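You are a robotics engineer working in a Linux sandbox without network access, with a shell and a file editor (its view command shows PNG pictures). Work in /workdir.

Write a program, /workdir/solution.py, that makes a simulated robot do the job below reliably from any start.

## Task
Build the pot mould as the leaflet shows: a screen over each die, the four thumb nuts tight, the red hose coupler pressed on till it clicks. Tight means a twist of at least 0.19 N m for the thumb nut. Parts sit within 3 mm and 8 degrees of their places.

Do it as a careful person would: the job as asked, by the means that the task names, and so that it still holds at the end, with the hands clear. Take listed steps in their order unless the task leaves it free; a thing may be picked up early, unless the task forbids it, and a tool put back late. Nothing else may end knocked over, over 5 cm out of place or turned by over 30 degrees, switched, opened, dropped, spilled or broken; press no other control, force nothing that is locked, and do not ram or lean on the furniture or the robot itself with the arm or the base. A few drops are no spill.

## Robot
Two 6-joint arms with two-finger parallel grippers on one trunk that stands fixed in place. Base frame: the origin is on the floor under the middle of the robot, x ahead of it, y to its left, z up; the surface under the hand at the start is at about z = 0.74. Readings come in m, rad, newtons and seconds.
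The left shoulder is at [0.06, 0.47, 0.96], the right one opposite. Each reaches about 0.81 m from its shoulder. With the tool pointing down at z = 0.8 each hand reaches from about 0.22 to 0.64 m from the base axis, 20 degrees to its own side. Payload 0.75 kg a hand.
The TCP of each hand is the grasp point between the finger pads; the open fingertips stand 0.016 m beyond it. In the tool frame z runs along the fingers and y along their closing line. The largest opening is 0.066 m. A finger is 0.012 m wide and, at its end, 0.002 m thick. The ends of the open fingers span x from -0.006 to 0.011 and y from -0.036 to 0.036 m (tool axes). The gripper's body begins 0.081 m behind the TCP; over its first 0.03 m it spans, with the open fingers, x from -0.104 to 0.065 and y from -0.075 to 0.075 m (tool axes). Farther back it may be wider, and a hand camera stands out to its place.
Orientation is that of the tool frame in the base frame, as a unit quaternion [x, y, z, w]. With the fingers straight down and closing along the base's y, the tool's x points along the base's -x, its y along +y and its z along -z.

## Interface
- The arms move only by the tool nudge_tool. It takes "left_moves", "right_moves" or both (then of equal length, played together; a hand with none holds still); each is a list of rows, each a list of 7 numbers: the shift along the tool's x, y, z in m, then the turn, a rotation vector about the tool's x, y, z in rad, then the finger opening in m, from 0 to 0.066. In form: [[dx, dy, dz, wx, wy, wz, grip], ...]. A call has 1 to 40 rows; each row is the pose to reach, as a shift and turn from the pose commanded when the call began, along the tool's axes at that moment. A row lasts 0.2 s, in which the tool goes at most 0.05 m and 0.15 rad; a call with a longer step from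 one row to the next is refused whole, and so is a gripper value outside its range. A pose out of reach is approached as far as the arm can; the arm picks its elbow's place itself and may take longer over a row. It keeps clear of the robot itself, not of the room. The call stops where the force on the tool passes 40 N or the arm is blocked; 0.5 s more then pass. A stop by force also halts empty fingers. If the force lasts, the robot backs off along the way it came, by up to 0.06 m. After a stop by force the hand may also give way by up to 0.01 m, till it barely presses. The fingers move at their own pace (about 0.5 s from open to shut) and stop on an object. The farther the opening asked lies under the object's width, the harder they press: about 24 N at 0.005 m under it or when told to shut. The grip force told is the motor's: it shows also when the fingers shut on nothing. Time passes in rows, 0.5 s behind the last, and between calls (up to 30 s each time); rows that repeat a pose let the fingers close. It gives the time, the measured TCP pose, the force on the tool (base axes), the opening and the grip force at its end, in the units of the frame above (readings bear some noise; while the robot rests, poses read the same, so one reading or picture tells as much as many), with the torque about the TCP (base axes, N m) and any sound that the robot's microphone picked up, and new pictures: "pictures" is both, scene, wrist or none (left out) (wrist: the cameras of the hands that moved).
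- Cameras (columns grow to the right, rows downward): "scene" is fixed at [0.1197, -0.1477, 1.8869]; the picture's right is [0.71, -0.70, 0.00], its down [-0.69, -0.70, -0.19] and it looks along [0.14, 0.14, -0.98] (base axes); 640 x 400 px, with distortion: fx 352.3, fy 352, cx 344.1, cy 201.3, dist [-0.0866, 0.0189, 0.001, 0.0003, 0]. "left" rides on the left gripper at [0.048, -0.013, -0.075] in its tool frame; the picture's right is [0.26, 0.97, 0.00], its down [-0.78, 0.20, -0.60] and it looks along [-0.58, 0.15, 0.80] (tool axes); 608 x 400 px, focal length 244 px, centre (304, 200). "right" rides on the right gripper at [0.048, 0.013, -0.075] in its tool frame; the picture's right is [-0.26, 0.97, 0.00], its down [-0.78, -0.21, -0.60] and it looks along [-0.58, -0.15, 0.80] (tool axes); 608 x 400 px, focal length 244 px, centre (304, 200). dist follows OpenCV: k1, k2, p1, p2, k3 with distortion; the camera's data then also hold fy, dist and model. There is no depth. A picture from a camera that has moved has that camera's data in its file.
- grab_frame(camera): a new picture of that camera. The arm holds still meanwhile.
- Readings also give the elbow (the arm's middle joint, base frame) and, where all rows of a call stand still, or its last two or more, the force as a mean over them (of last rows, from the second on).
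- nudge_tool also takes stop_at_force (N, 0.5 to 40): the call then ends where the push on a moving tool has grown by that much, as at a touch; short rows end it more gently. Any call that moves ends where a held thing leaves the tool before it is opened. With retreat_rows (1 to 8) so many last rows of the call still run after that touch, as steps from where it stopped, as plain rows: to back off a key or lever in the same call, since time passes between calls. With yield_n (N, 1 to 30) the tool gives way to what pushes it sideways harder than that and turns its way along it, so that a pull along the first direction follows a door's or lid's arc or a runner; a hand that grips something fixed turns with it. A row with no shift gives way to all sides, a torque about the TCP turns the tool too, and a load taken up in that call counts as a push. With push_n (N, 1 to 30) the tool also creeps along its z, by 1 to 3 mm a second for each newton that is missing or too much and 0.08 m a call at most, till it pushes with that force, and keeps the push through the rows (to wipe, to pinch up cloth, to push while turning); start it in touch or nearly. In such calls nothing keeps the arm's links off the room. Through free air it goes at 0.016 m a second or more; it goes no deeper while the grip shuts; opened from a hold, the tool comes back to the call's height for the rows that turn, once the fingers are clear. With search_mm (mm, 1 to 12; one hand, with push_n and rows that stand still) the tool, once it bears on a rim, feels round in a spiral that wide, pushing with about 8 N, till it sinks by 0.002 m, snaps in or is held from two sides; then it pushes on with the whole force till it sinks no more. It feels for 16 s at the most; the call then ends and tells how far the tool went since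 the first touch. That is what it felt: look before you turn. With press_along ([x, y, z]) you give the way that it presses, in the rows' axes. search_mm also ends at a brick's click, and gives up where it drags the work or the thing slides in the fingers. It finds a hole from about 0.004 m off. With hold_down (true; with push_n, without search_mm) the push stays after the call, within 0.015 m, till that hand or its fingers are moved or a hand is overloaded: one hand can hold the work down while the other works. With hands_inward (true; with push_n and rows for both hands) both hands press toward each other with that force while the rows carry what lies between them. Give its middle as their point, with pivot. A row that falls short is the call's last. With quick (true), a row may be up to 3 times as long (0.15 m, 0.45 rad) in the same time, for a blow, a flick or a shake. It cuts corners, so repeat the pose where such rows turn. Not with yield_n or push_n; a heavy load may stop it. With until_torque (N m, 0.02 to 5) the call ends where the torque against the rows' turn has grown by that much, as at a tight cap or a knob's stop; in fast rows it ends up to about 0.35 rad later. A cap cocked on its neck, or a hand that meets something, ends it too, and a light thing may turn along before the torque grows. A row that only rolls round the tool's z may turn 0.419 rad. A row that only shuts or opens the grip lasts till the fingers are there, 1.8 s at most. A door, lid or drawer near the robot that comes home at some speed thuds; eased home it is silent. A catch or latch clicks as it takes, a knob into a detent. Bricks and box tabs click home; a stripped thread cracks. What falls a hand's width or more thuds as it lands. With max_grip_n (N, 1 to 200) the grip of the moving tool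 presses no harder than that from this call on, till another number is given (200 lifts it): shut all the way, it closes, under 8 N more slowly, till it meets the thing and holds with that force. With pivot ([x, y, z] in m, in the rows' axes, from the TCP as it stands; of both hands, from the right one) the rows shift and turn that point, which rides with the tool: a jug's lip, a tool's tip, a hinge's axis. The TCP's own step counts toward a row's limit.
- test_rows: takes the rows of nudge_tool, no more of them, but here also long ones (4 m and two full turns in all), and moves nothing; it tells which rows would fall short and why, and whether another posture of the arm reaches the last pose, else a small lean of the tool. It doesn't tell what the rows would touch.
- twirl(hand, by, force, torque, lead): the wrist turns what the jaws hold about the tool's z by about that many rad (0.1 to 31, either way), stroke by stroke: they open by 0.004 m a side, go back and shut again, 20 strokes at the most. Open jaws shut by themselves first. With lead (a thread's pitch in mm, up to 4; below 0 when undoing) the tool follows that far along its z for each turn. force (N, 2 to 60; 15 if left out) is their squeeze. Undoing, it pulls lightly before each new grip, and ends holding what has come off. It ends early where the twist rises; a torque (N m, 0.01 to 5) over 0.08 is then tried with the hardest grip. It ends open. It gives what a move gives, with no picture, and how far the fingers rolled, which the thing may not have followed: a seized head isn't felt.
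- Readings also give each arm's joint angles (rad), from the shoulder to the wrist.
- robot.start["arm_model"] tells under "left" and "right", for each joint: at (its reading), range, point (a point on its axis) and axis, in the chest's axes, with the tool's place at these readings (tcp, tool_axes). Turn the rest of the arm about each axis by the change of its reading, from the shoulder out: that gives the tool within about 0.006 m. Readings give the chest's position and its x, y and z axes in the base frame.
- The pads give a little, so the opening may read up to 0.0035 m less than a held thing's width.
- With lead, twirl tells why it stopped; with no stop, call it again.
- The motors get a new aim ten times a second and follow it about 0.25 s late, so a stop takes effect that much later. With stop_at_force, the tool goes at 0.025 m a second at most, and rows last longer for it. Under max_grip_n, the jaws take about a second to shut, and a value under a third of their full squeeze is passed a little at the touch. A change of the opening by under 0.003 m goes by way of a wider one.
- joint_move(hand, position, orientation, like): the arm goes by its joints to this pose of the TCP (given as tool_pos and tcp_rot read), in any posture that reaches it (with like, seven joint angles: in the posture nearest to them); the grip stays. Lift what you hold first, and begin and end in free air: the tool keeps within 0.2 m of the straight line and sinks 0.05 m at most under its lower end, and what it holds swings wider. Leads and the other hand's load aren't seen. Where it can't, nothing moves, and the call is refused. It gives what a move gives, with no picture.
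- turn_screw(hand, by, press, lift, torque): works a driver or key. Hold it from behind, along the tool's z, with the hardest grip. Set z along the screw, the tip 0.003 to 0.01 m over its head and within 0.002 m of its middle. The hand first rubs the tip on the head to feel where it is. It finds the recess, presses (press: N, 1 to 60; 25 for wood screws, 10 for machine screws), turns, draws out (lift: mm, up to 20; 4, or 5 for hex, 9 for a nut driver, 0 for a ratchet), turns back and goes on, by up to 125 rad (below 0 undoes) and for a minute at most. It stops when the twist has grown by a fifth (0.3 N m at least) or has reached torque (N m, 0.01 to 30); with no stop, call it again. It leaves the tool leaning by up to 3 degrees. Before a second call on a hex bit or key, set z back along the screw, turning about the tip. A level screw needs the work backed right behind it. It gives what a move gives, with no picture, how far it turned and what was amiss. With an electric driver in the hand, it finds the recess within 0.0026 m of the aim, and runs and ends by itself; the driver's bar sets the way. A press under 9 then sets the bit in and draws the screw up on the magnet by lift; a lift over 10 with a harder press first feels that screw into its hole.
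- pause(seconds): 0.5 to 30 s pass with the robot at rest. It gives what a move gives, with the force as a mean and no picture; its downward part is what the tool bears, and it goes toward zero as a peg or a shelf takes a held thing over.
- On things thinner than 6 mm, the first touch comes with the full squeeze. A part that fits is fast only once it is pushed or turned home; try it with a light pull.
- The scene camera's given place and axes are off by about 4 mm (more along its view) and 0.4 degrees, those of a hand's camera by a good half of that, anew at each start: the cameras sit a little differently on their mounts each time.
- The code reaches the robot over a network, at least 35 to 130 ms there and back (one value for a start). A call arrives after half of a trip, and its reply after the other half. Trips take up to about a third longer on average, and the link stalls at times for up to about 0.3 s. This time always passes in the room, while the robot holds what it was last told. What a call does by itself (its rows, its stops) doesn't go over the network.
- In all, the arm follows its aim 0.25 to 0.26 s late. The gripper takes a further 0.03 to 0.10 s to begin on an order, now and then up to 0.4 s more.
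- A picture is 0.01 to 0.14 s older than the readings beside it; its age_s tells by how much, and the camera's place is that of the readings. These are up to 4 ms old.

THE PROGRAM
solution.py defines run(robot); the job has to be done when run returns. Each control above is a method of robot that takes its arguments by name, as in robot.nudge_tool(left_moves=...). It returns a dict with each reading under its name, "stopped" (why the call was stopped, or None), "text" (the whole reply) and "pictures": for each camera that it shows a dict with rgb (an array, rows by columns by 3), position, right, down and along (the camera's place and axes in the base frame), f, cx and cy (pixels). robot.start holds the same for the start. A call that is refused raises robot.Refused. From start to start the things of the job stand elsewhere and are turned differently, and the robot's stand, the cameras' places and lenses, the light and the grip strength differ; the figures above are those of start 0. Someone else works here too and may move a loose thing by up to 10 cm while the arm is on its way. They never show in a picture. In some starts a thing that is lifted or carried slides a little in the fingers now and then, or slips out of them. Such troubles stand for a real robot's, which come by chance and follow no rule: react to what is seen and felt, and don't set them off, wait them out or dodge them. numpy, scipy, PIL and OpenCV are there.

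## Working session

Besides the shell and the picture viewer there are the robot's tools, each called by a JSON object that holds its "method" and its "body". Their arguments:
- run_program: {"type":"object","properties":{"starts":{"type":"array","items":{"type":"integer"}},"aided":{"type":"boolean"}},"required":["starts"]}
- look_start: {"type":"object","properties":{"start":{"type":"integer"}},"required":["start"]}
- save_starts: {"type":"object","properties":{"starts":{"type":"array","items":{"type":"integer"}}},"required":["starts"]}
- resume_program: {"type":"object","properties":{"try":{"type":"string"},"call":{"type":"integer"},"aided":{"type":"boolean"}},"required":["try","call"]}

Start 0 reads:
time_s: 0.0
left_tool_pos: [0.2606, 0.1283, 1.0997]
left_tcp_rot: [0.001, 1.0, 0.009, -0.005]
left_force: [0.0, -0.5, 0.0]
left_moment: [0.01, 0.03, 0.0]
left_width: 0.0658
left_finger_force: 0.1
left_joint angles: [1.04, 0.155, 0.0, 1.241, 0.0, 1.766, 1.037]
left_elbow: [0.1139, 0.3788, 1.2481]
right_tool_pos: [0.3151, -0.1608, 1.0987]
right_tcp_rot: [-0.002, 1.0, -0.008, -0.006]
right_force: [1.2, -1.2, -0.1]
right_moment: [-0.02, -0.02, -0.01]
right_width: 0.0659
right_finger_force: 0.1
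right_joint angles: [0.881, 0.171, 0.0, 1.222, 0.0, 1.77, 0.876]
right_elbow: [0.1294, -0.385, 1.244]
chest position: [0.0, -0.0001, 0.9599]
chest axes: [[1.0, 0.0, 0.0], [0.0, 1.0, 0.0], [0.0, 0.0, 1.0]]
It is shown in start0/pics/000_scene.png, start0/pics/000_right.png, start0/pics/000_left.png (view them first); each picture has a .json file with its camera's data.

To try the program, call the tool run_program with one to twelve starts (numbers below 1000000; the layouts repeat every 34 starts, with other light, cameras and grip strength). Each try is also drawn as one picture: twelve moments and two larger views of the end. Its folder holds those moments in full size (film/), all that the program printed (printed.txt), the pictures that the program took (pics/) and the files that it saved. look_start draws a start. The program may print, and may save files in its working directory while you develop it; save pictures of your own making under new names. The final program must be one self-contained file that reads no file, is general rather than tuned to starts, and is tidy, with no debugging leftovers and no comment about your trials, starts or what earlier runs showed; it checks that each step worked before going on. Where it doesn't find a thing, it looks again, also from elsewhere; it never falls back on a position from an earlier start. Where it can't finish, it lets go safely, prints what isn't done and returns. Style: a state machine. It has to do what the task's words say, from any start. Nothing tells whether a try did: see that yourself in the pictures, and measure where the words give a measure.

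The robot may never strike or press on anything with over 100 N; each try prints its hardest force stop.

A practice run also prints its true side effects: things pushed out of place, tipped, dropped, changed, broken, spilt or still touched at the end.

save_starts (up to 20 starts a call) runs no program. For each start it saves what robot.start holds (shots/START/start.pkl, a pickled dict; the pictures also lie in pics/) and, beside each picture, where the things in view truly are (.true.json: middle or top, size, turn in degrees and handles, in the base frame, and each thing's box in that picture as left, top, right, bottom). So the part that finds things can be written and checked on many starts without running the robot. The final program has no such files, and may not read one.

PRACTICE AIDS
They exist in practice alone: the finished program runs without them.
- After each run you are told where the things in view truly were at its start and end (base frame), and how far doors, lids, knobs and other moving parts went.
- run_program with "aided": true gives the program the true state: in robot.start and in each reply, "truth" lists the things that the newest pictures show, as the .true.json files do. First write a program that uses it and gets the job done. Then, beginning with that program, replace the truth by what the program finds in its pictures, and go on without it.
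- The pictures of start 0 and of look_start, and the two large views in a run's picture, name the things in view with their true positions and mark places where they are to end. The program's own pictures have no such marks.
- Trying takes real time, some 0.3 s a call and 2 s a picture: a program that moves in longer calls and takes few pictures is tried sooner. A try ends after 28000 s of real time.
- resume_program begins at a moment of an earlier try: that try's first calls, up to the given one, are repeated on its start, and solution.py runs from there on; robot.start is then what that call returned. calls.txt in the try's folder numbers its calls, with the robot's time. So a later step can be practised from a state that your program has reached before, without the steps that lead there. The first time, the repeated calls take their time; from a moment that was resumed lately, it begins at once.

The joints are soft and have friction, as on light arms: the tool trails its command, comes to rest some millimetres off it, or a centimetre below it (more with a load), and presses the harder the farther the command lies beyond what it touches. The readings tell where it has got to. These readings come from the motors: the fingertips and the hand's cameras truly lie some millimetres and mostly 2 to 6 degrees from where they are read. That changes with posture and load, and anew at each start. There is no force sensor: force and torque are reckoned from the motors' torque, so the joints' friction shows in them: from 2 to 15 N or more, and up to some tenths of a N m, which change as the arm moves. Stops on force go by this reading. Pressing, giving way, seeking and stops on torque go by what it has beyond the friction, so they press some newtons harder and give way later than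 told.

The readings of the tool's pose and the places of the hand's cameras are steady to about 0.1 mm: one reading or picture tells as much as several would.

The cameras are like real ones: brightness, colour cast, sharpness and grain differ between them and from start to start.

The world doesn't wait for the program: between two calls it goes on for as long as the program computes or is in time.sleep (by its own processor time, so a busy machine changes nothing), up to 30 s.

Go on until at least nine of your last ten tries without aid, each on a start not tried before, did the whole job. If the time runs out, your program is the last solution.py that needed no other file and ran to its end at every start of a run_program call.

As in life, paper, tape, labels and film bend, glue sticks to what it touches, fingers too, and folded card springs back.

```bash
cd /workdir; ls -laR . | head -50; cat start0/pics/*.json; nproc; free -g; python3 -V; pip list 2>/dev/null
```

```text
.:
total 16
drwxr-xr-x  4 agent agent 4096 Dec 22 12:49 .
drwxr-xr-x 22 root  root  4096 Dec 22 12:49 ..
drwxr-xr-x  2 agent agent 4096 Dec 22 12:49 pics
drwxr-xr-x  3 agent agent 4096 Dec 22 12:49 start0

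./pics:
total 8
drwxr-xr-x 2 agent agent 4096 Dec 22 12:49 .
drwxr-xr-x 4 agent agent 4096 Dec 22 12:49 ..

./start0:
total 12
drwxr-xr-x 3 agent agent 4096 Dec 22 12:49 .
drwxr-xr-x 4 agent agent 4096 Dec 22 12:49 ..
drwxr-xr-x 2 agent agent 4096 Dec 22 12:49 pics

./start0/pics:
total 984
drwxr-xr-x 2 agent agent   4096 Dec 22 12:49 .
drwxr-xr-x 3 agent agent   4096 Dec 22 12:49 ..
-rw-r--r-- 1 agent agent    194 Jan  1  1970 000_left.json
-rw-r--r-- 1 agent agent 330673 Jan  1  1970 000_left.png
-rw-r--r-- 1 agent agent    200 Jan  1  1970 000_right.json
-rw-r--r-- 1 agent agent 307257 Jan  1  1970 000_right.png
-rw-r--r-- 1 agent agent    274 Jan  1  1970 000_scene.json
-rw-r--r-- 1 agent agent 342485 Jan  1  1970 000_scene.png
{"position": [0.2135, 0.115, 1.1746], "right": [-0.2544, 0.967, 0.0193], "down": [0.7821, 0.194, 0.5923], "along": [0.569, 0.1658, -0.8055], "f": 244.5, "cx": 304.0, "cy": 200.0, "age_s": 0.047}{"position": [0.2671, -0.1475, 1.1746], "right": [0.2516, 0.9677, -0.0196], "down": [0.7842, -0.1919, 0.5901], "along": [0.5673, -0.1639, -0.807], "f": 244.5, "cx": 304.0, "cy": 200.0, "age_s": 0.016}{"position": [0.1197, -0.1477, 1.8869], "right": [0.7103, -0.7039, 0.0], "down": [-0.6907, -0.697, -0.1929], "along": [0.1358, 0.137, -0.9812], "f": 352.3, "cx": 344.1, "cy": 201.3, "fy": 352.0, "dist": [-0.0866, 0.0189, 0.001, 0.0003, 0], "model": "radial", "age_s": 0.033}2
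               total        used        free      shared  buff/cache   available
Mem:               3           0           3           0           0           3
Swap:              0           0           0
Python 3.13.15
```

View /workdir/start0/pics/000_scene.png

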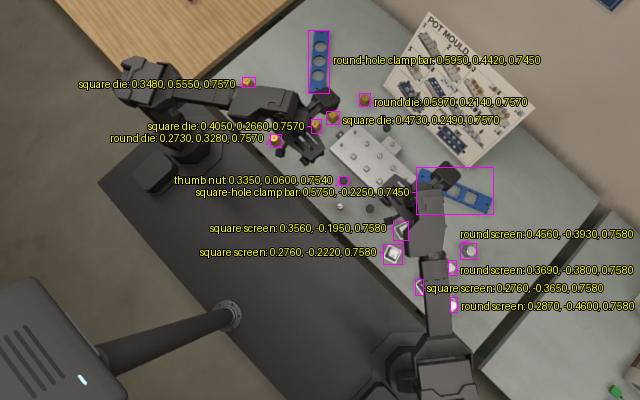

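View /workdir/start0/pics/000_right.png

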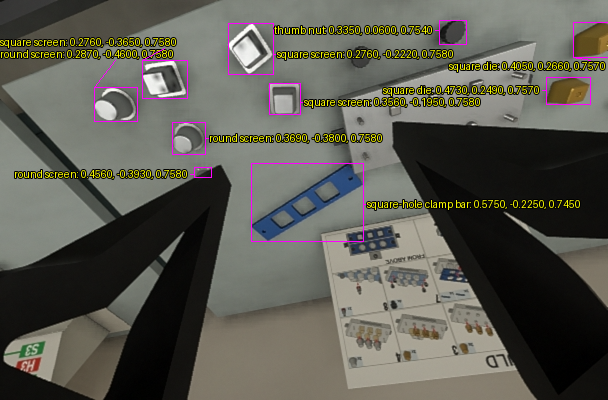

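View /workdir/start0/pics/000_left.png

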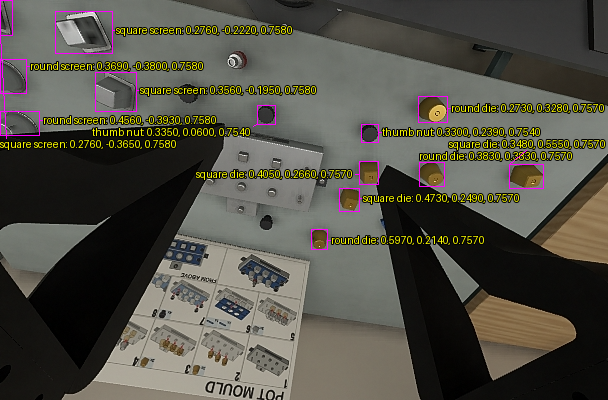

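{"method": "save_starts", "body": {"starts": [0,1,2,3,4,5,6,7,8,9,10,11,12,13,14,15,16,17,18,19]}}

```text
shots/0: start.pkl, pics/000_scene.true.json, pics/000_right.true.json, pics/000_left.true.json
shots/1: start.pkl, pics/000_scene.true.json, pics/000_right.true.json, pics/000_left.true.json
shots/2: start.pkl, pics/000_scene.true.json, pics/000_right.true.json, pics/000_left.true.json
shots/3: start.pkl, pics/000_scene.true.json, pics/000_right.true.json, pics/000_left.true.json
shots/4: start.pkl, pics/000_scene.true.json, pics/000_right.true.json, pics/000_left.true.json
shots/5: start.pkl, pics/000_scene.true.json, pics/000_right.true.json, pics/000_left.true.json
shots/6: start.pkl, pics/000_scene.true.json, pics/000_right.true.json, pics/000_left.true.json
shots/7: start.pkl, pics/000_scene.true.json, pics/000_right.true.json, pics/000_left.true.json
shots/8: start.pkl, pics/000_scene.true.json, pics/000_right.true.json, pics/000_left.true.json
shots/9: start.pkl, pics/000_scene.true.json, pics/000_right.true.json, pics/000_left.true.json
shots/10: start.pkl, pics/000_scene.true.json, pics/000_right.true.json, pics/000_left.true.json
shots/11: start.pkl, pics/000_scene.true.json, pics/000_right.true.json, pics/000_left.true.json
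shots/12: start.pkl, pics/000_scene.true.json, pics/000_right.true.json, pics/000_left.true.json
shots/13: start.pkl, pics/000_scene.true.json, pics/000_right.true.json, pics/000_left.true.json
shots/14: start.pkl, pics/000_scene.true.json, pics/000_right.true.json, pics/000_left.true.json
shots/15: start.pkl, pics/000_scene.true.json, pics/000_right.true.json, pics/000_left.true.json
shots/16: start.pkl, pics/000_scene.true.json, pics/000_right.true.json, pics/000_left.true.json
shots/17: start.pkl, pics/000_scene.true.json, pics/000_right.true.json, pics/000_left.true.json
shots/18: start.pkl, pics/000_scene.true.json, pics/000_right.true.json, pics/000_left.true.json
shots/19: start.pkl, pics/000_scene.true.json, pics/000_right.true.json, pics/000_left.true.json
```

{"method": "look_start", "body": {"start": 1}}

```text
time_s: 0.0
left_tool_pos: [0.3132, 0.1647, 1.093]
left_tcp_rot: [0.002, 1.0, 0.008, -0.007]
left_force: [-0.3, 0.5, 0.3]
left_moment: [0.01, 0.0, 0.0]
left_width: 0.066
left_finger_force: 0.2
left_joint angles: [0.878, 0.152, 0.0, 1.269, 0.002, 1.742, 0.874]
left_elbow: [0.1271, 0.3882, 1.2466]
right_tool_pos: [0.342, -0.083, 0.9684]
right_tcp_rot: [-0.003, 1.0, -0.01, -0.005]
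right_force: [0.1, 0.3, -0.4]
right_moment: [-0.03, -0.02, 0.0]
right_width: 0.066
right_finger_force: 0.1
right_joint angles: [0.942, 0.456, 0.0, 1.234, -0.002, 1.475, 0.937]
right_elbow: [0.1699, -0.322, 1.2045]
chest position: [0.0001, 0.0001, 0.96]
chest axes: [[1.0, 0.0, 0.0], [0.0, 1.0, 0.0], [0.0, 0.0, 1.0]]
pictures: runs/002_start1/pics/000_scene.png, runs/002_start1/pics/000_right.png, runs/002_start1/pics/000_left.png
```

```bash
cd /workdir; cat shots/0/pics/000_scene.true.json; echo; echo; cat shots/0/pics/000_left.true.json; echo; python3 -c "
import pickle
d=pickle.load(open('shots/0/start.pkl','rb'))
for k,v in d.items():
    if k=='pictures':
        for c,p in v.items(): print(c,{a:(b if a!='rgb' else b.shape) for a,b in p.items()})
    else: print(k,repr(v))
"; python3 -c "
import cv2,numpy,scipy,PIL;print(cv2.__version__,numpy.__version__,scipy.__version__,PIL.__version__)"; python3 -c "help('modules')" 2>/dev/null | tail -80; which gcc g++ cc clang
```

```text
{"time_s": 0.0, "things": [{"name": "round die", "centre": [0.597, 0.214, 0.757], "size": [0.037, 0.037, 0.034], "yaw": -51.0, "tilt": 0, "foot_top_z": [0.74, 0.774], "box": [359, 93, 370, 106]}, {"name": "round screen", "centre": [0.287, -0.46, 0.758], "size": [0.05, 0.05, 0.037], "yaw": -173.0, "tilt": 0, "foot_top_z": [0.74, 0.777], "box": [450, 297, 457, 312]}, {"name": "round die", "centre": [0.383, 0.383, 0.757], "size": [0.037, 0.037, 0.034], "yaw": 14.0, "tilt": 0, "foot_top_z": [0.74, 0.774]}, {"name": "round screen", "centre": [0.456, -0.393, 0.758], "size": [0.05, 0.05, 0.037], "yaw": -97.0, "tilt": 0, "foot_top_z": [0.74, 0.777], "box": [460, 243, 476, 259]}, {"name": "round die", "centre": [0.273, 0.328, 0.757], "size": [0.037, 0.037, 0.034], "yaw": -56.0, "tilt": 0, "foot_top_z":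 [0.74, 0.774], "box": [270, 134, 281, 147]}, {"name": "round screen", "centre": [0.369, -0.38, 0.758], "size": [0.05, 0.05, 0.037], "yaw": 140.0, "tilt": 0, "foot_top_z": [0.74, 0.777], "box": [448, 260, 456, 275]}, {"name": "round-hole clamp bar", "centre": [0.595, 0.442, 0.745], "size": [0.258, 0.057, 0.01], "yaw": -138.0, "tilt": 0, "foot_top_z": [0.74, 0.75], "box": [308, 30, 329, 93]}, {"name": "square die", "centre": [0.473, 0.249, 0.757], "size": [0.034, 0.034, 0.034], "yaw": -3.0, "tilt": 0, "foot_top_z": [0.74, 0.774], "box": [326, 111, 339, 124]}, {"name": "square screen", "centre": [0.356, -0.195, 0.758], "size": [0.049, 0.049, 0.037], "yaw": 74.0, "tilt": 0, "foot_top_z": [0.74, 0.777], "box": [393, 221, 408, 240]}, {"name": "square die", "centre": [0.348, 0.555, 0.757], "size": [0.034, 0.034, 0.034], "yaw": -160.0, "tilt": 0, "foot_top_z": [0.74, 0.774], "box": [242, 77, 255, 87]}, {"name": "square screen", "centre": [0.276, -0.222, 0.758], "size": [0.049, 0.049, 0.037], "yaw": -72.0, "tilt": 0, "foot_top_z": [0.74, 0.777], "box": [383, 244, 402, 264]}, {"name": "square die", "centre": [0.405, 0.266, 0.757], "size": [0.034, 0.034, 0.034], "yaw": 105.0, "tilt": 0, "foot_top_z": [0.74, 0.774], "box": [311, 119, 321, 133]}, {"name": "square screen", "centre": [0.276, -0.365, 0.758], "size": [0.049, 0.049, 0.037], "yaw": -99.0, "tilt": 0, "foot_top_z": [0.74, 0.777], "box": [415, 279, 423, 295]}, {"name": "square-hole clamp bar", "centre": [0.575, -0.225, 0.745], "size": [0.258, 0.057, 0.01], "yaw": -69.0, "tilt": 0, "foot_top_z": [0.74, 0.75], "box": [416, 167, 493, 214]}, {"name": "thumb nut", "centre": [0.33, 0.239, 0.754], "size": [0.027, 0.027, 0.028], "yaw": -40.0, "tilt": 0, "foot_top_z": [0.74, 0.768]}, {"name": "thumb nut", "centre": [0.335, 0.06, 0.754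], "size": [0.027, 0.027, 0.028], "yaw": 40.0, "tilt": 0, "foot_top_z": [0.74, 0.768], "box": [339, 176, 348, 185]}]}

{"time_s": 0.0, "things": [{"name": "round die", "centre": [0.597, 0.214, 0.757], "size": [0.037, 0.037, 0.034], "yaw": -51.0, "tilt": 0, "foot_top_z": [0.74, 0.774], "box": [311, 229, 327, 249]}, {"name": "round screen", "centre": [0.287, -0.46, 0.758], "size": [0.05, 0.05, 0.037], "yaw": -173.0, "tilt": 0, "foot_top_z": [0.74, 0.777]}, {"name": "round die", "centre": [0.383, 0.383, 0.757], "size": [0.037, 0.037, 0.034], "yaw": 14.0, "tilt": 0, "foot_top_z": [0.74, 0.774], "box": [419, 162, 444, 186]}, {"name": "round screen", "centre": [0.456, -0.393, 0.758], "size": [0.05, 0.05, 0.037], "yaw": -97.0, "tilt": 0, "foot_top_z": [0.74, 0.777], "box": [0, 111, 39, 135]}, {"name": "round die", "centre": [0.273, 0.328, 0.757], "size": [0.037, 0.037, 0.034], "yaw": -56.0, "tilt": 0, "foot_top_z": [0.74, 0.774], "box": [418, 96, 447, 122]}, {"name": "round screen", "centre": [0.369, -0.38, 0.758], "size": [0.05, 0.05, 0.037], "yaw": 140.0, "tilt": 0, "foot_top_z": [0.74, 0.777], "box": [0, 59, 26, 93]}, {"name": "round-hole clamp bar", "centre": [0.595, 0.442, 0.745], "size": [0.258, 0.057, 0.01], "yaw": -138.0, "tilt": 0, "foot_top_z": [0.74, 0.75]}, {"name": "square die", "centre": [0.473, 0.249, 0.757], "size": [0.034, 0.034, 0.034], "yaw": -3.0, "tilt": 0, "foot_top_z": [0.74, 0.774], "box": [339, 188, 359, 211]}, {"name": "square screen", "centre": [0.356, -0.195, 0.758], "size": [0.049, 0.049, 0.037], "yaw": 74.0, "tilt": 0, "foot_top_z": [0.74, 0.777], "box": [95, 72, 136, 111]}, {"name": "square die", "centre": [0.348, 0.555, 0.757], "size": [0.034, 0.034, 0.034], "yaw": -160.0, "tilt": 0, "foot_top_z": [0.74, 0.774], "box": [509, 164, 543, 188]}, {"name":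 "square screen", "centre": [0.276, -0.222, 0.758], "size": [0.049, 0.049, 0.037], "yaw": -72.0, "tilt": 0, "foot_top_z": [0.74, 0.777], "box": [55, 11, 112, 53]}, {"name": "square die", "centre": [0.405, 0.266, 0.757], "size": [0.034, 0.034, 0.034], "yaw": 105.0, "tilt": 0, "foot_top_z": [0.74, 0.774], "box": [359, 161, 378, 184]}, {"name": "square screen", "centre": [0.276, -0.365, 0.758], "size": [0.049, 0.049, 0.037], "yaw": -99.0, "tilt": 0, "foot_top_z": [0.74, 0.777], "box": [0, 0, 12, 35]}, {"name": "square-hole clamp bar", "centre": [0.575, -0.225, 0.745], "size": [0.258, 0.057, 0.01], "yaw": -69.0, "tilt": 0, "foot_top_z": [0.74, 0.75]}, {"name": "thumb nut", "centre": [0.33, 0.239, 0.754], "size": [0.027, 0.027, 0.028], "yaw": -40.0, "tilt": 0, "foot_top_z": [0.74, 0.768], "box": [361, 124, 378, 142]}, {"name": "thumb nut", "centre": [0.335, 0.06, 0.754], "size": [0.027, 0.027, 0.028], "yaw": 40.0, "tilt": 0, "foot_top_z": [0.74, 0.768], "box": [257, 105, 275, 124]}]}
stopped None
text 'time_s: 0.0\nleft_tool_pos: [0.2606, 0.1283, 1.0997]\nleft_tcp_rot: [0.001, 1.0, 0.009, -0.005]\nleft_force: [0.0, -0.5, 0.0]\nleft_moment: [0.01, 0.03, 0.0]\nleft_width: 0.0658\nleft_finger_force: 0.1\nleft_joint angles: [1.04, 0.155, 0.0, 1.241, 0.0, 1.766, 1.037]\nleft_elbow: [0.1139, 0.3788, 1.2481]\nright_tool_pos: [0.3151, -0.1608, 1.0987]\nright_tcp_rot: [-0.002, 1.0, -0.008, -0.006]\nright_force: [1.2, -1.2, -0.1]\nright_moment: [-0.02, -0.02, -0.01]\nright_width: 0.0659\nright_finger_force: 0.1\nright_joint angles: [0.881, 0.171, 0.0, 1.222, 0.0, 1.77, 0.876]\nright_elbow: [0.1294, -0.385, 1.244]\nchest position: [0.0, -0.0001, 0.9599]\nchest axes: [[1.0, 0.0, 0.0], [0.0, 1.0, 0.0], [0.0, 0.0, 1.0]]'
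time_s 0.0
left_tool_pos [0.2606, 0.1283, 1.0997]
left_tcp_rot [0.001, 1.0, 0.009, -0.005]
left_force [0.0, -0.5, 0.0]
left_moment [0.01, 0.03, 0.0]
left_width 0.0658
left_finger_force 0.1
left_joint angles [1.04, 0.155, 0.0, 1.241, 0.0, 1.766, 1.037]
left_elbow [0.1139, 0.3788, 1.2481]
right_tool_pos [0.3151, -0.1608, 1.0987]
right_tcp_rot [-0.002, 1.0, -0.008, -0.006]
right_force [1.2, -1.2, -0.1]
right_moment [-0.02, -0.02, -0.01]
right_width 0.0659
right_finger_force 0.1
right_joint angles [0.881, 0.171, 0.0, 1.222, 0.0, 1.77, 0.876]
right_elbow [0.1294, -0.385, 1.244]
chest position [0.0, -0.0001, 0.9599]
chest axes [[1.0, 0.0, 0.0], [0.0, 1.0, 0.0], [0.0, 0.0, 1.0]]
scene {'position': array([ 0.1197, -0.1477,  1.8869]), 'right': array([ 0.7103, -0.7039,  0.    ]), 'down': array([-0.6907, -0.697 , -0.1929]), 'along': array([ 0.1358,  0.137 , -0.9812]), 'f': 352.3, 'cx': 344.1, 'cy': 201.3, 'fy': 352.0, 'dist': array([-0.0866,  0.0189,  0.001 ,  0.0003,  0.    ]), 'model': 'radial', 'age_s': 0.033, 'rgb': (400, 640, 3)}
right {'position': array([ 0.2671, -0.1475,  1.1746]), 'right': array([ 0.2516,  0.9677, -0.0196]), 'down': array([ 0.7842, -0.1919,  0.5901]), 'along': array([ 0.5673, -0.1639, -0.807 ]), 'f': 244.5, 'cx': 304.0, 'cy': 200.0, 'age_s': 0.016, 'rgb': (400, 608, 3)}
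left {'position': array([0.2135, 0.115 , 1.1746]), 'right': array([-0.2544,  0.967 ,  0.0193]), 'down': array([0.7821, 0.194 , 0.5923]), 'along': array([ 0.569 ,  0.1658, -0.8055]), 'f': 244.5, 'cx': 304.0, 'cy': 200.0, 'age_s': 0.047, 'rgb': (400, 608, 3)}
arm_model {'left': {'at': [1.03987, 0.15499, 0.0, 1.24145, 0.00017, 1.76645, 1.03655], 'range': [[-3.05433, 3.05433], [-1.81514, 1.22173], [0.0, 0.0], [0.03491, 3.10669], [-3.05433, 3.05433], [-1.8326, 2.19911], [-3.05433, 3.05433]], 'point': [[0.06, 0.47, -0.048], [0.06, 0.47, 0.0], [0.06, 0.47, 0.0], [0.1132, 0.3793, 0.2872], [0.213, 0.2095, 0.3219], [0.2628, 0.1246, 0.3393], [0.2617, 0.1265, 0.2346]], 'axis': [[0.0, 0.0, -1.0], [0.8623, 0.5063, 0.0], [0.0, 0.0, 0.0], [0.8623, 0.5063, 0.0], [-0.4986, 0.8493, -0.1736], [0.8624, 0.5063, -0.0002], [0.0109, -0.0181, 0.9998]], 'slides': [False, False, False, False, False, False, False], 'tcp': [0.2607, 0.1282, 0.1396], 'tool_axes': [[-0.9999, 0.0025, 0.0101], [0.0027, 0.9998, 0.0181], [-0.0101, 0.0181, -0.9998]]}, 'right': {'at': [0.88104, 0.17139, 0.0, 1.22138, -0.00017, 1.77011, 0.87685], 'range': [[-3.05433, 3.05433], [-1.81514, 1.22173], [0.0, 0.0], [0.03491, 3.10669], [-3.05433, 3.05433], [-1.8326, 2.19911], [-3.05433, 3.05433]], 'point': [[0.06, -0.47, -0.0481], [0.06, -0.47, 0.0], [0.06, -0.47, 0.0], [0.1299, -0.3853, 0.2854], [0.2552, -0.2334, 0.3208], [0.3178, -0.1575, 0.3385], [0.3164, -0.1592, 0.2338]], 'axis': [[0.0, 0.0, 1.0], [-0.7714, 0.6364, 0.0], [0.0, 0.0, 0.0], [-0.7714, 0.6364, 0.0], [0.6263, 0.7592, 0.177], [-0.7714, 0.6364, -0.0001], [-0.0135, -0.0165, -0.9998]], 'slides': [False, False, False, False, False, False, False], 'tcp': [0.3152, -0.1608, 0.1388], 'tool_axes': [[-0.9999, -0.0032, 0.0128], [-0.0034, 0.9999, -0.0165], [-0.0127, -0.0165, -0.9998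]]}}
4.12.0 2.3.5 1.16.1 12.3.0
__future__          _string             fileinput           resource
__hello__           _strptime           fnmatch             rlcompleter
__phello__          _struct             fractions           robot_link
_abc                _suggestions        fsspec              runpy
_aix_support        _symtable           ftplib              sched
_android_support    _sysconfig          functools           scipy
_apple_support      _sysconfigdata__linux_x86_64-linux-gnu gc                  secrets
_ast                _testbuffer         genericpath         select
_asyncio            _testcapi           getopt              selectors
_bisect             _testclinic         getpass             shelve
_blake2             _testclinic_limited gettext             shlex
_bz2                _testexternalinspection glfw                shutil
_codecs             _testimportmultiple glob                signal
_codecs_cn          _testinternalcapi   graphlib            site
_codecs_hk          _testlimitedcapi    grp                 smtplib
_codecs_iso2022     _testmultiphase     gzip                socket
_codecs_jp          _testsinglephase    hashlib             socketserver
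_codecs_kr          _thread             heapq               sqlite3
_codecs_tw          _threading_local    hmac                sre_compile
_collections        _tokenize           html                sre_constants
_collections_abc    _tracemalloc        http                sre_parse
_colorize           _typing             idlelib             ssl
_compat_pickle      _uuid               imaplib             stat
_compression        _warnings           importlib           statistics
_contextvars        _weakref            importlib_resources string
_csv                _weakrefset         inspect             stringprep
_ctypes             _xxtestfuzz         io                  struct
_ctypes_test        _zoneinfo           ipaddress           subprocess
_curses             abc                 itertools           symtable
_curses_panel       absl                json                sys
_datetime           antigravity         keyword             sysconfig
_dbm                argparse            linecache           syslog
_decimal            array               locale              tabnanny
_elementtree        ast                 logging             tarfile
_functools          asyncio             lzma                tempfile
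_gdbm               atexit              mailbox             termios
_hashlib            base64              marshal             test
_heapq              bdb                 math                textwrap
_imp                binascii            mimetypes           this
_interpchannels     bisect              mmap                threading
_interpqueues       builtins            modulefinder        time
_interpreters       bz2                 mujoco              timeit
_io                 cProfile            multiprocessing     tkinter
_ios_support        calendar            netrc               token
_json               cmath               ntpath              tokenize
_locale             cmd                 nturl2path          tomllib
_lsprof             code                numbers             trace
_lzma               codecs              numpy               traceback
_markupbase         codeop              opcode              tracemalloc
_md5                collections         operator            tty
_multibytecodec     colorsys            optparse            turtle
_multiprocessing    compileall          os                  turtledemo
_opcode             concurrent          pathlib             types
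_opcode_metadata    configparser        pdb                 typing
_operator           contextlib          pickle              typing_extensions
_osx_support        contextvars         pickletools         unicodedata
_pickle             copy                pkgutil             unittest
_posixshmem         copyreg             platform            urllib
_posixsubprocess    csv                 plistlib            uuid
_py_abc             ctypes              poplib              venv
_pydatetime         curses              posix               warnings
_pydecimal          cv2                 posixpath           wave
_pyio               dataclasses         pprint              weakref
_pylong             datetime            profile             webbrowser
_pyrepl             dbm                 pstats              wsgiref
_queue              decimal             pty                 xml
_random             difflib             pwd                 xmlrpc
_sha1               dis                 py_compile          xxlimited
_sha2               doctest             pyclbr              xxlimited_35
_sha3               email               pydoc               xxsubtype
_signal             encodings           pydoc_data          zipapp
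_sitebuiltins       ensurepip           pyexpat             zipfile
_socket             enum                queue               zipimport
_sqlite3            errno               quopri              zipp
_sre                etils               random              zlib
_ssl                faulthandler        re                  zoneinfo

Enter any module name to get more help.  Or, type "modules spam" to search
for modules whose name or summary contain the string "spam".
which: no gcc in (/usr/local/sbin:/usr/local/bin:/usr/sbin:/usr/bin:/sbin:/bin)
which: no g++ in (/usr/local/sbin:/usr/local/bin:/usr/sbin:/usr/bin:/sbin:/bin)
which: no cc in (/usr/local/sbin:/usr/local/bin:/usr/sbin:/usr/bin:/sbin:/bin)
which: no clang in (/usr/local/sbin:/usr/local/bin:/usr/sbin:/usr/bin:/sbin:/bin)
```

View /workdir/runs/002_start1/pics/000_right.png

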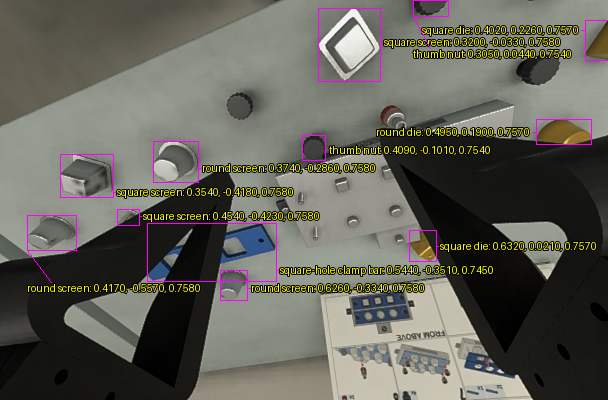

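View /workdir/runs/002_start1/pics/000_scene.png

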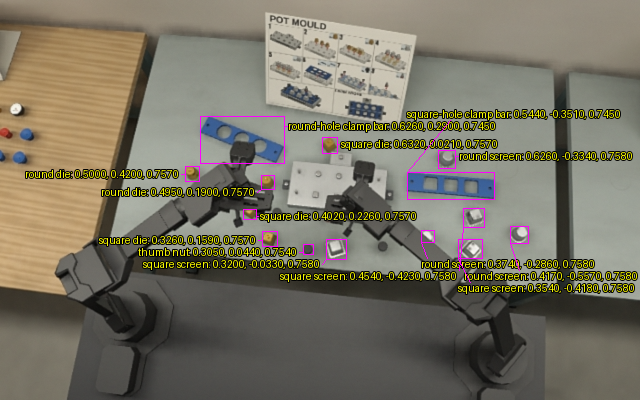

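```bash
cd /workdir; mkdir -p dev tmp; cat > dev/mont.py <<'E'
import pickle,sys,cv2,numpy as np
cam=sys.argv[1]; ss=[int(a) for a in sys.argv[2:]]
ims=[]
for s in ss:
    d=pickle.load(open(f'shots/{s}/start.pkl','rb'))
    im=d['pictures'][cam]['rgb'][:,:,::-1].copy()
    cv2.putText(im,str(s),(5,20),0,0.7,(0,255,255),2)
    ims.append(im)
while len(ims)%3: ims.append(ims[0]*0)
cv2.imwrite('tmp/m.png',np.vstack([np.hstack(ims[i:i+3]) for i in range(0,len(ims),3)]))
E
python3 dev/mont.py scene 0 1 2 3 4 5 6 7 8
python3 - <<'E'
import json,glob,collections
names=collections.defaultdict(set)
for f in glob.glob('/workdir/shots/*/pics/*.true.json'):
    for t in json.load(open(f))['things']:
        names[t['name']].add((tuple(t['size']),tuple(sorted(k for k in t if k!='box'))))
for n,v in names.items(): print(n,v)
E
```

```text
round die {((0.037, 0.037, 0.034), ('centre', 'foot_top_z', 'name', 'size', 'tilt', 'yaw'))}
round screen {((0.05, 0.05, 0.037), ('centre', 'foot_top_z', 'name', 'size', 'tilt', 'yaw'))}
round-hole clamp bar {((0.258, 0.057, 0.01), ('centre', 'foot_top_z', 'name', 'size', 'tilt', 'yaw'))}
square die {((0.034, 0.034, 0.034), ('centre', 'foot_top_z', 'name', 'size', 'tilt', 'yaw'))}
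square screen {((0.049, 0.049, 0.037), ('centre', 'foot_top_z', 'name', 'size', 'tilt', 'yaw'))}
square-hole clamp bar {((0.258, 0.057, 0.01), ('centre', 'foot_top_z', 'name', 'size', 'tilt', 'yaw'))}
thumb nut {((0.027, 0.027, 0.028), ('centre', 'foot_top_z', 'name', 'size', 'tilt', 'yaw'))}
```

View /workdir/tmp/m.png

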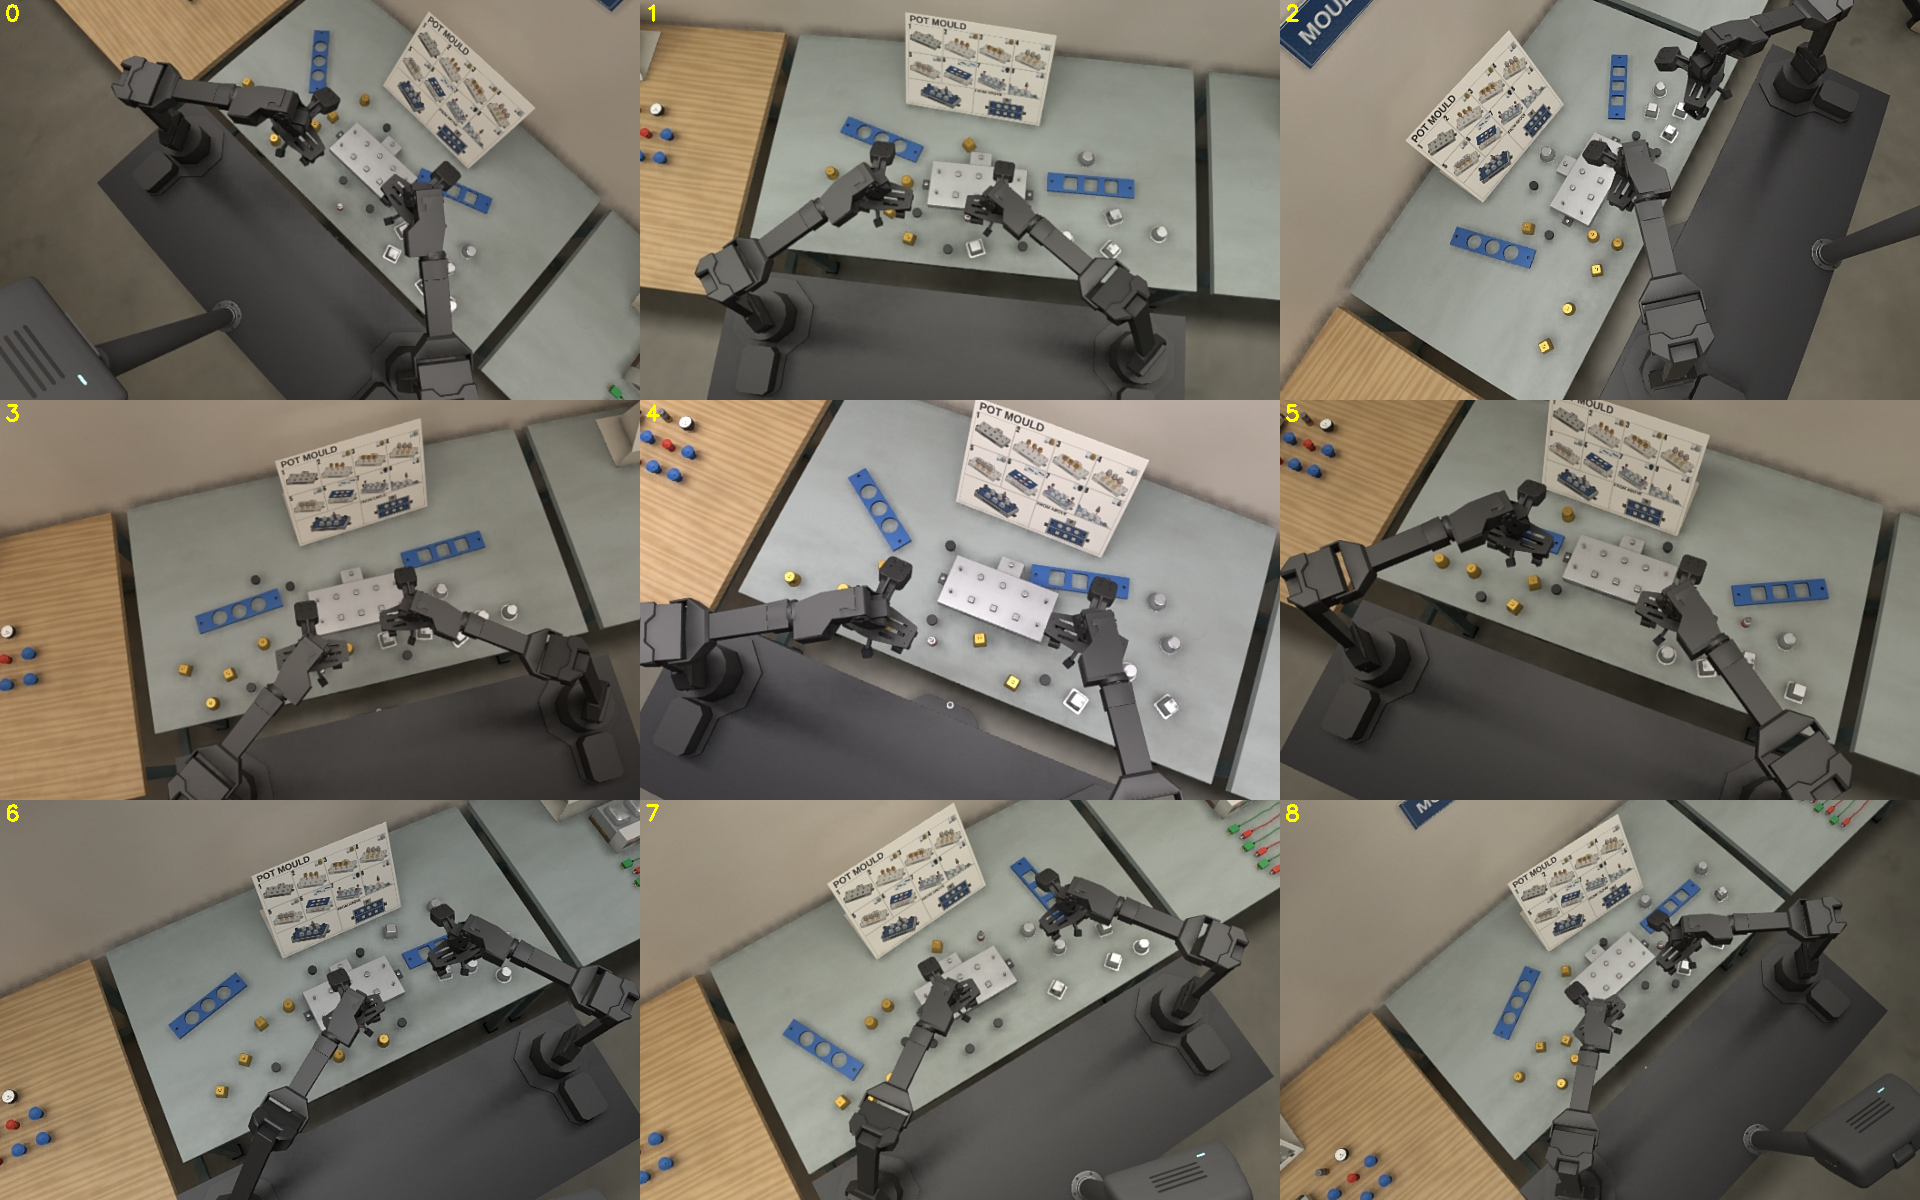

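```bash
cd /workdir; cat > dev/ortho.py <<'E'
import pickle,sys,cv2,numpy as np
def project(p,X):
    X=np.asarray(X,float)-np.array(p['position'])
    R=np.array([p['right'],p['down'],p['along']])
    c=X@R.T; x=c[...,0]/c[...,2]; y=c[...,1]/c[...,2]
    if 'dist' in p:
        k1,k2,p1,p2,k3=p['dist']; r=x*x+y*y; g=1+k1*r+k2*r*r+k3*r**3
        x,y=x*g+2*p1*x*y+p2*(r+2*x*x), y*g+p1*(r+2*y*y)+2*p2*x*y
    return np.stack([p['f']*x+p['cx'],p.get('fy',p['f'])*y+p['cy']],-1)
def ortho(p,z=0.755,res=0.002):
    xs=np.arange(0.95,0.15,-res); ys=np.arange(0.75,-0.75,-res)
    X,Y=np.meshgrid(xs,ys,indexing='ij')
    uv=project(p,np.stack([X,Y,X*0+z],-1)).astype(np.float32)
    return cv2.remap(p['rgb'],uv[...,0],uv[...,1],cv2.INTER_CUBIC)
if __name__=='__main__':
    ims=[]
    for s in sys.argv[1:]:
        d=pickle.load(open(f'shots/{s}/start.pkl','rb'))
        im=ortho(d['pictures']['scene'],res=0.0025)[:,:,::-1].copy()
        for x in np.arange(0.2,0.95,0.1):
            cv2.putText(im,'%.1f'%x,(0,int((0.95-x)/0.0025)),0,0.4,(0,255,255),1)
        cv2.putText(im,str(s),(45,20),0,0.7,(0,255,255),2)
        ims.append(im)
    while len(ims)%3: ims.append(ims[0]*0)
    cv2.imwrite('tmp/m.png',np.vstack([np.hstack(ims[i:i+3]) for i in range(0,len(ims),3)]))
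E
python3 dev/ortho.py 0 1 2 3 4 5 6 7 8 9 10 11
cat > solution.py <<'E'
import numpy as np, time, pickle
from scipy.spatial.transform import Rotation as Rot
DOWN=np.diag([-1.,1,-1])
def ori(yaw=0,pitch=0):
    return Rot.from_euler('z',yaw,degrees=True).as_matrix()@Rot.from_euler('y',-pitch,degrees=True).as_matrix()@DOWN
class Arm:
    def __init__(s,robot,h):
        s.r=robot;s.h=h;st=robot.start
        s.p=np.array(st[h+'_tool_pos']);s.R=Rot.from_quat(st[h+'_tcp_rot']).as_matrix();s.g=0.066
    def go(s,p,R,g=None,**kw):
        if g is not None:s.g=g
        d=s.R.T@(np.array(p)-s.p);w=Rot.from_matrix(s.R.T@R).as_rotvec()
        n=int(max(1,np.ceil(np.linalg.norm(d)/0.04),np.ceil(np.linalg.norm(w)/0.13)))
        rows=[[*(d*k/n),*(w*k/n),s.g] for k in range(1,n+1)]
        t=time.time()
        o=s.r.nudge_tool(**{s.h+'_moves':[[float(a) for a in r] for r in rows]},**kw)
        s.p=np.array(p,float);s.R=R
        e=np.array(o[s.h+'_tool_pos'])-s.p
        er=Rot.from_matrix(Rot.from_quat(o[s.h+'_tcp_rot']).as_matrix()@R.T).as_rotvec(degrees=True)
        print(s.h,p,'err mm',np.round(e*1e3,1),'deg',np.round(er,2),o['stopped'],o[s.h+'_force'],'t',o['time_s'],'real %.1f'%(time.time()-t))
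        return o
def run(robot):
    L=Arm(robot,'left');R=Arm(robot,'right')
    o=L.go([0.25,0.55,1.05],ori(0))
    o=R.go([0.25,-0.55,1.05],ori(0),pictures='both')
    print(o['text']);print([k for k in o])
    print(o.get('truth'))
    for p in ([0.55,0,0.98],[0.62,0.0,0.95],[0.62,-0.08,0.95],[0.62,-0.08,0.88]):
        R.go(p,ori(15,25),pictures='wrist')
    for p,y in (([0.42,0,0.90],15),([0.42,0,0.85],15),([0.46,-0.08,0.84],60),([0.55,0,0.84],15)):
        R.go(p,ori(y,0),pictures='wrist')
    R.go([0.25,-0.55,1.05],ori(0))
    for p in ([0.64,0.16,0.95],[0.64,0.16,0.88],[0.64,0.08,0.9]):
        L.go(p,ori(-15,25),pictures='wrist')
    o=robot.grab_frame(camera='left');print(o['text'],[k for k in o])
    o=robot.test_rows(left_moves=[[0,0,0.3,0,0,0,0.05]]);print(o)
E
```

```text
(no output)
```

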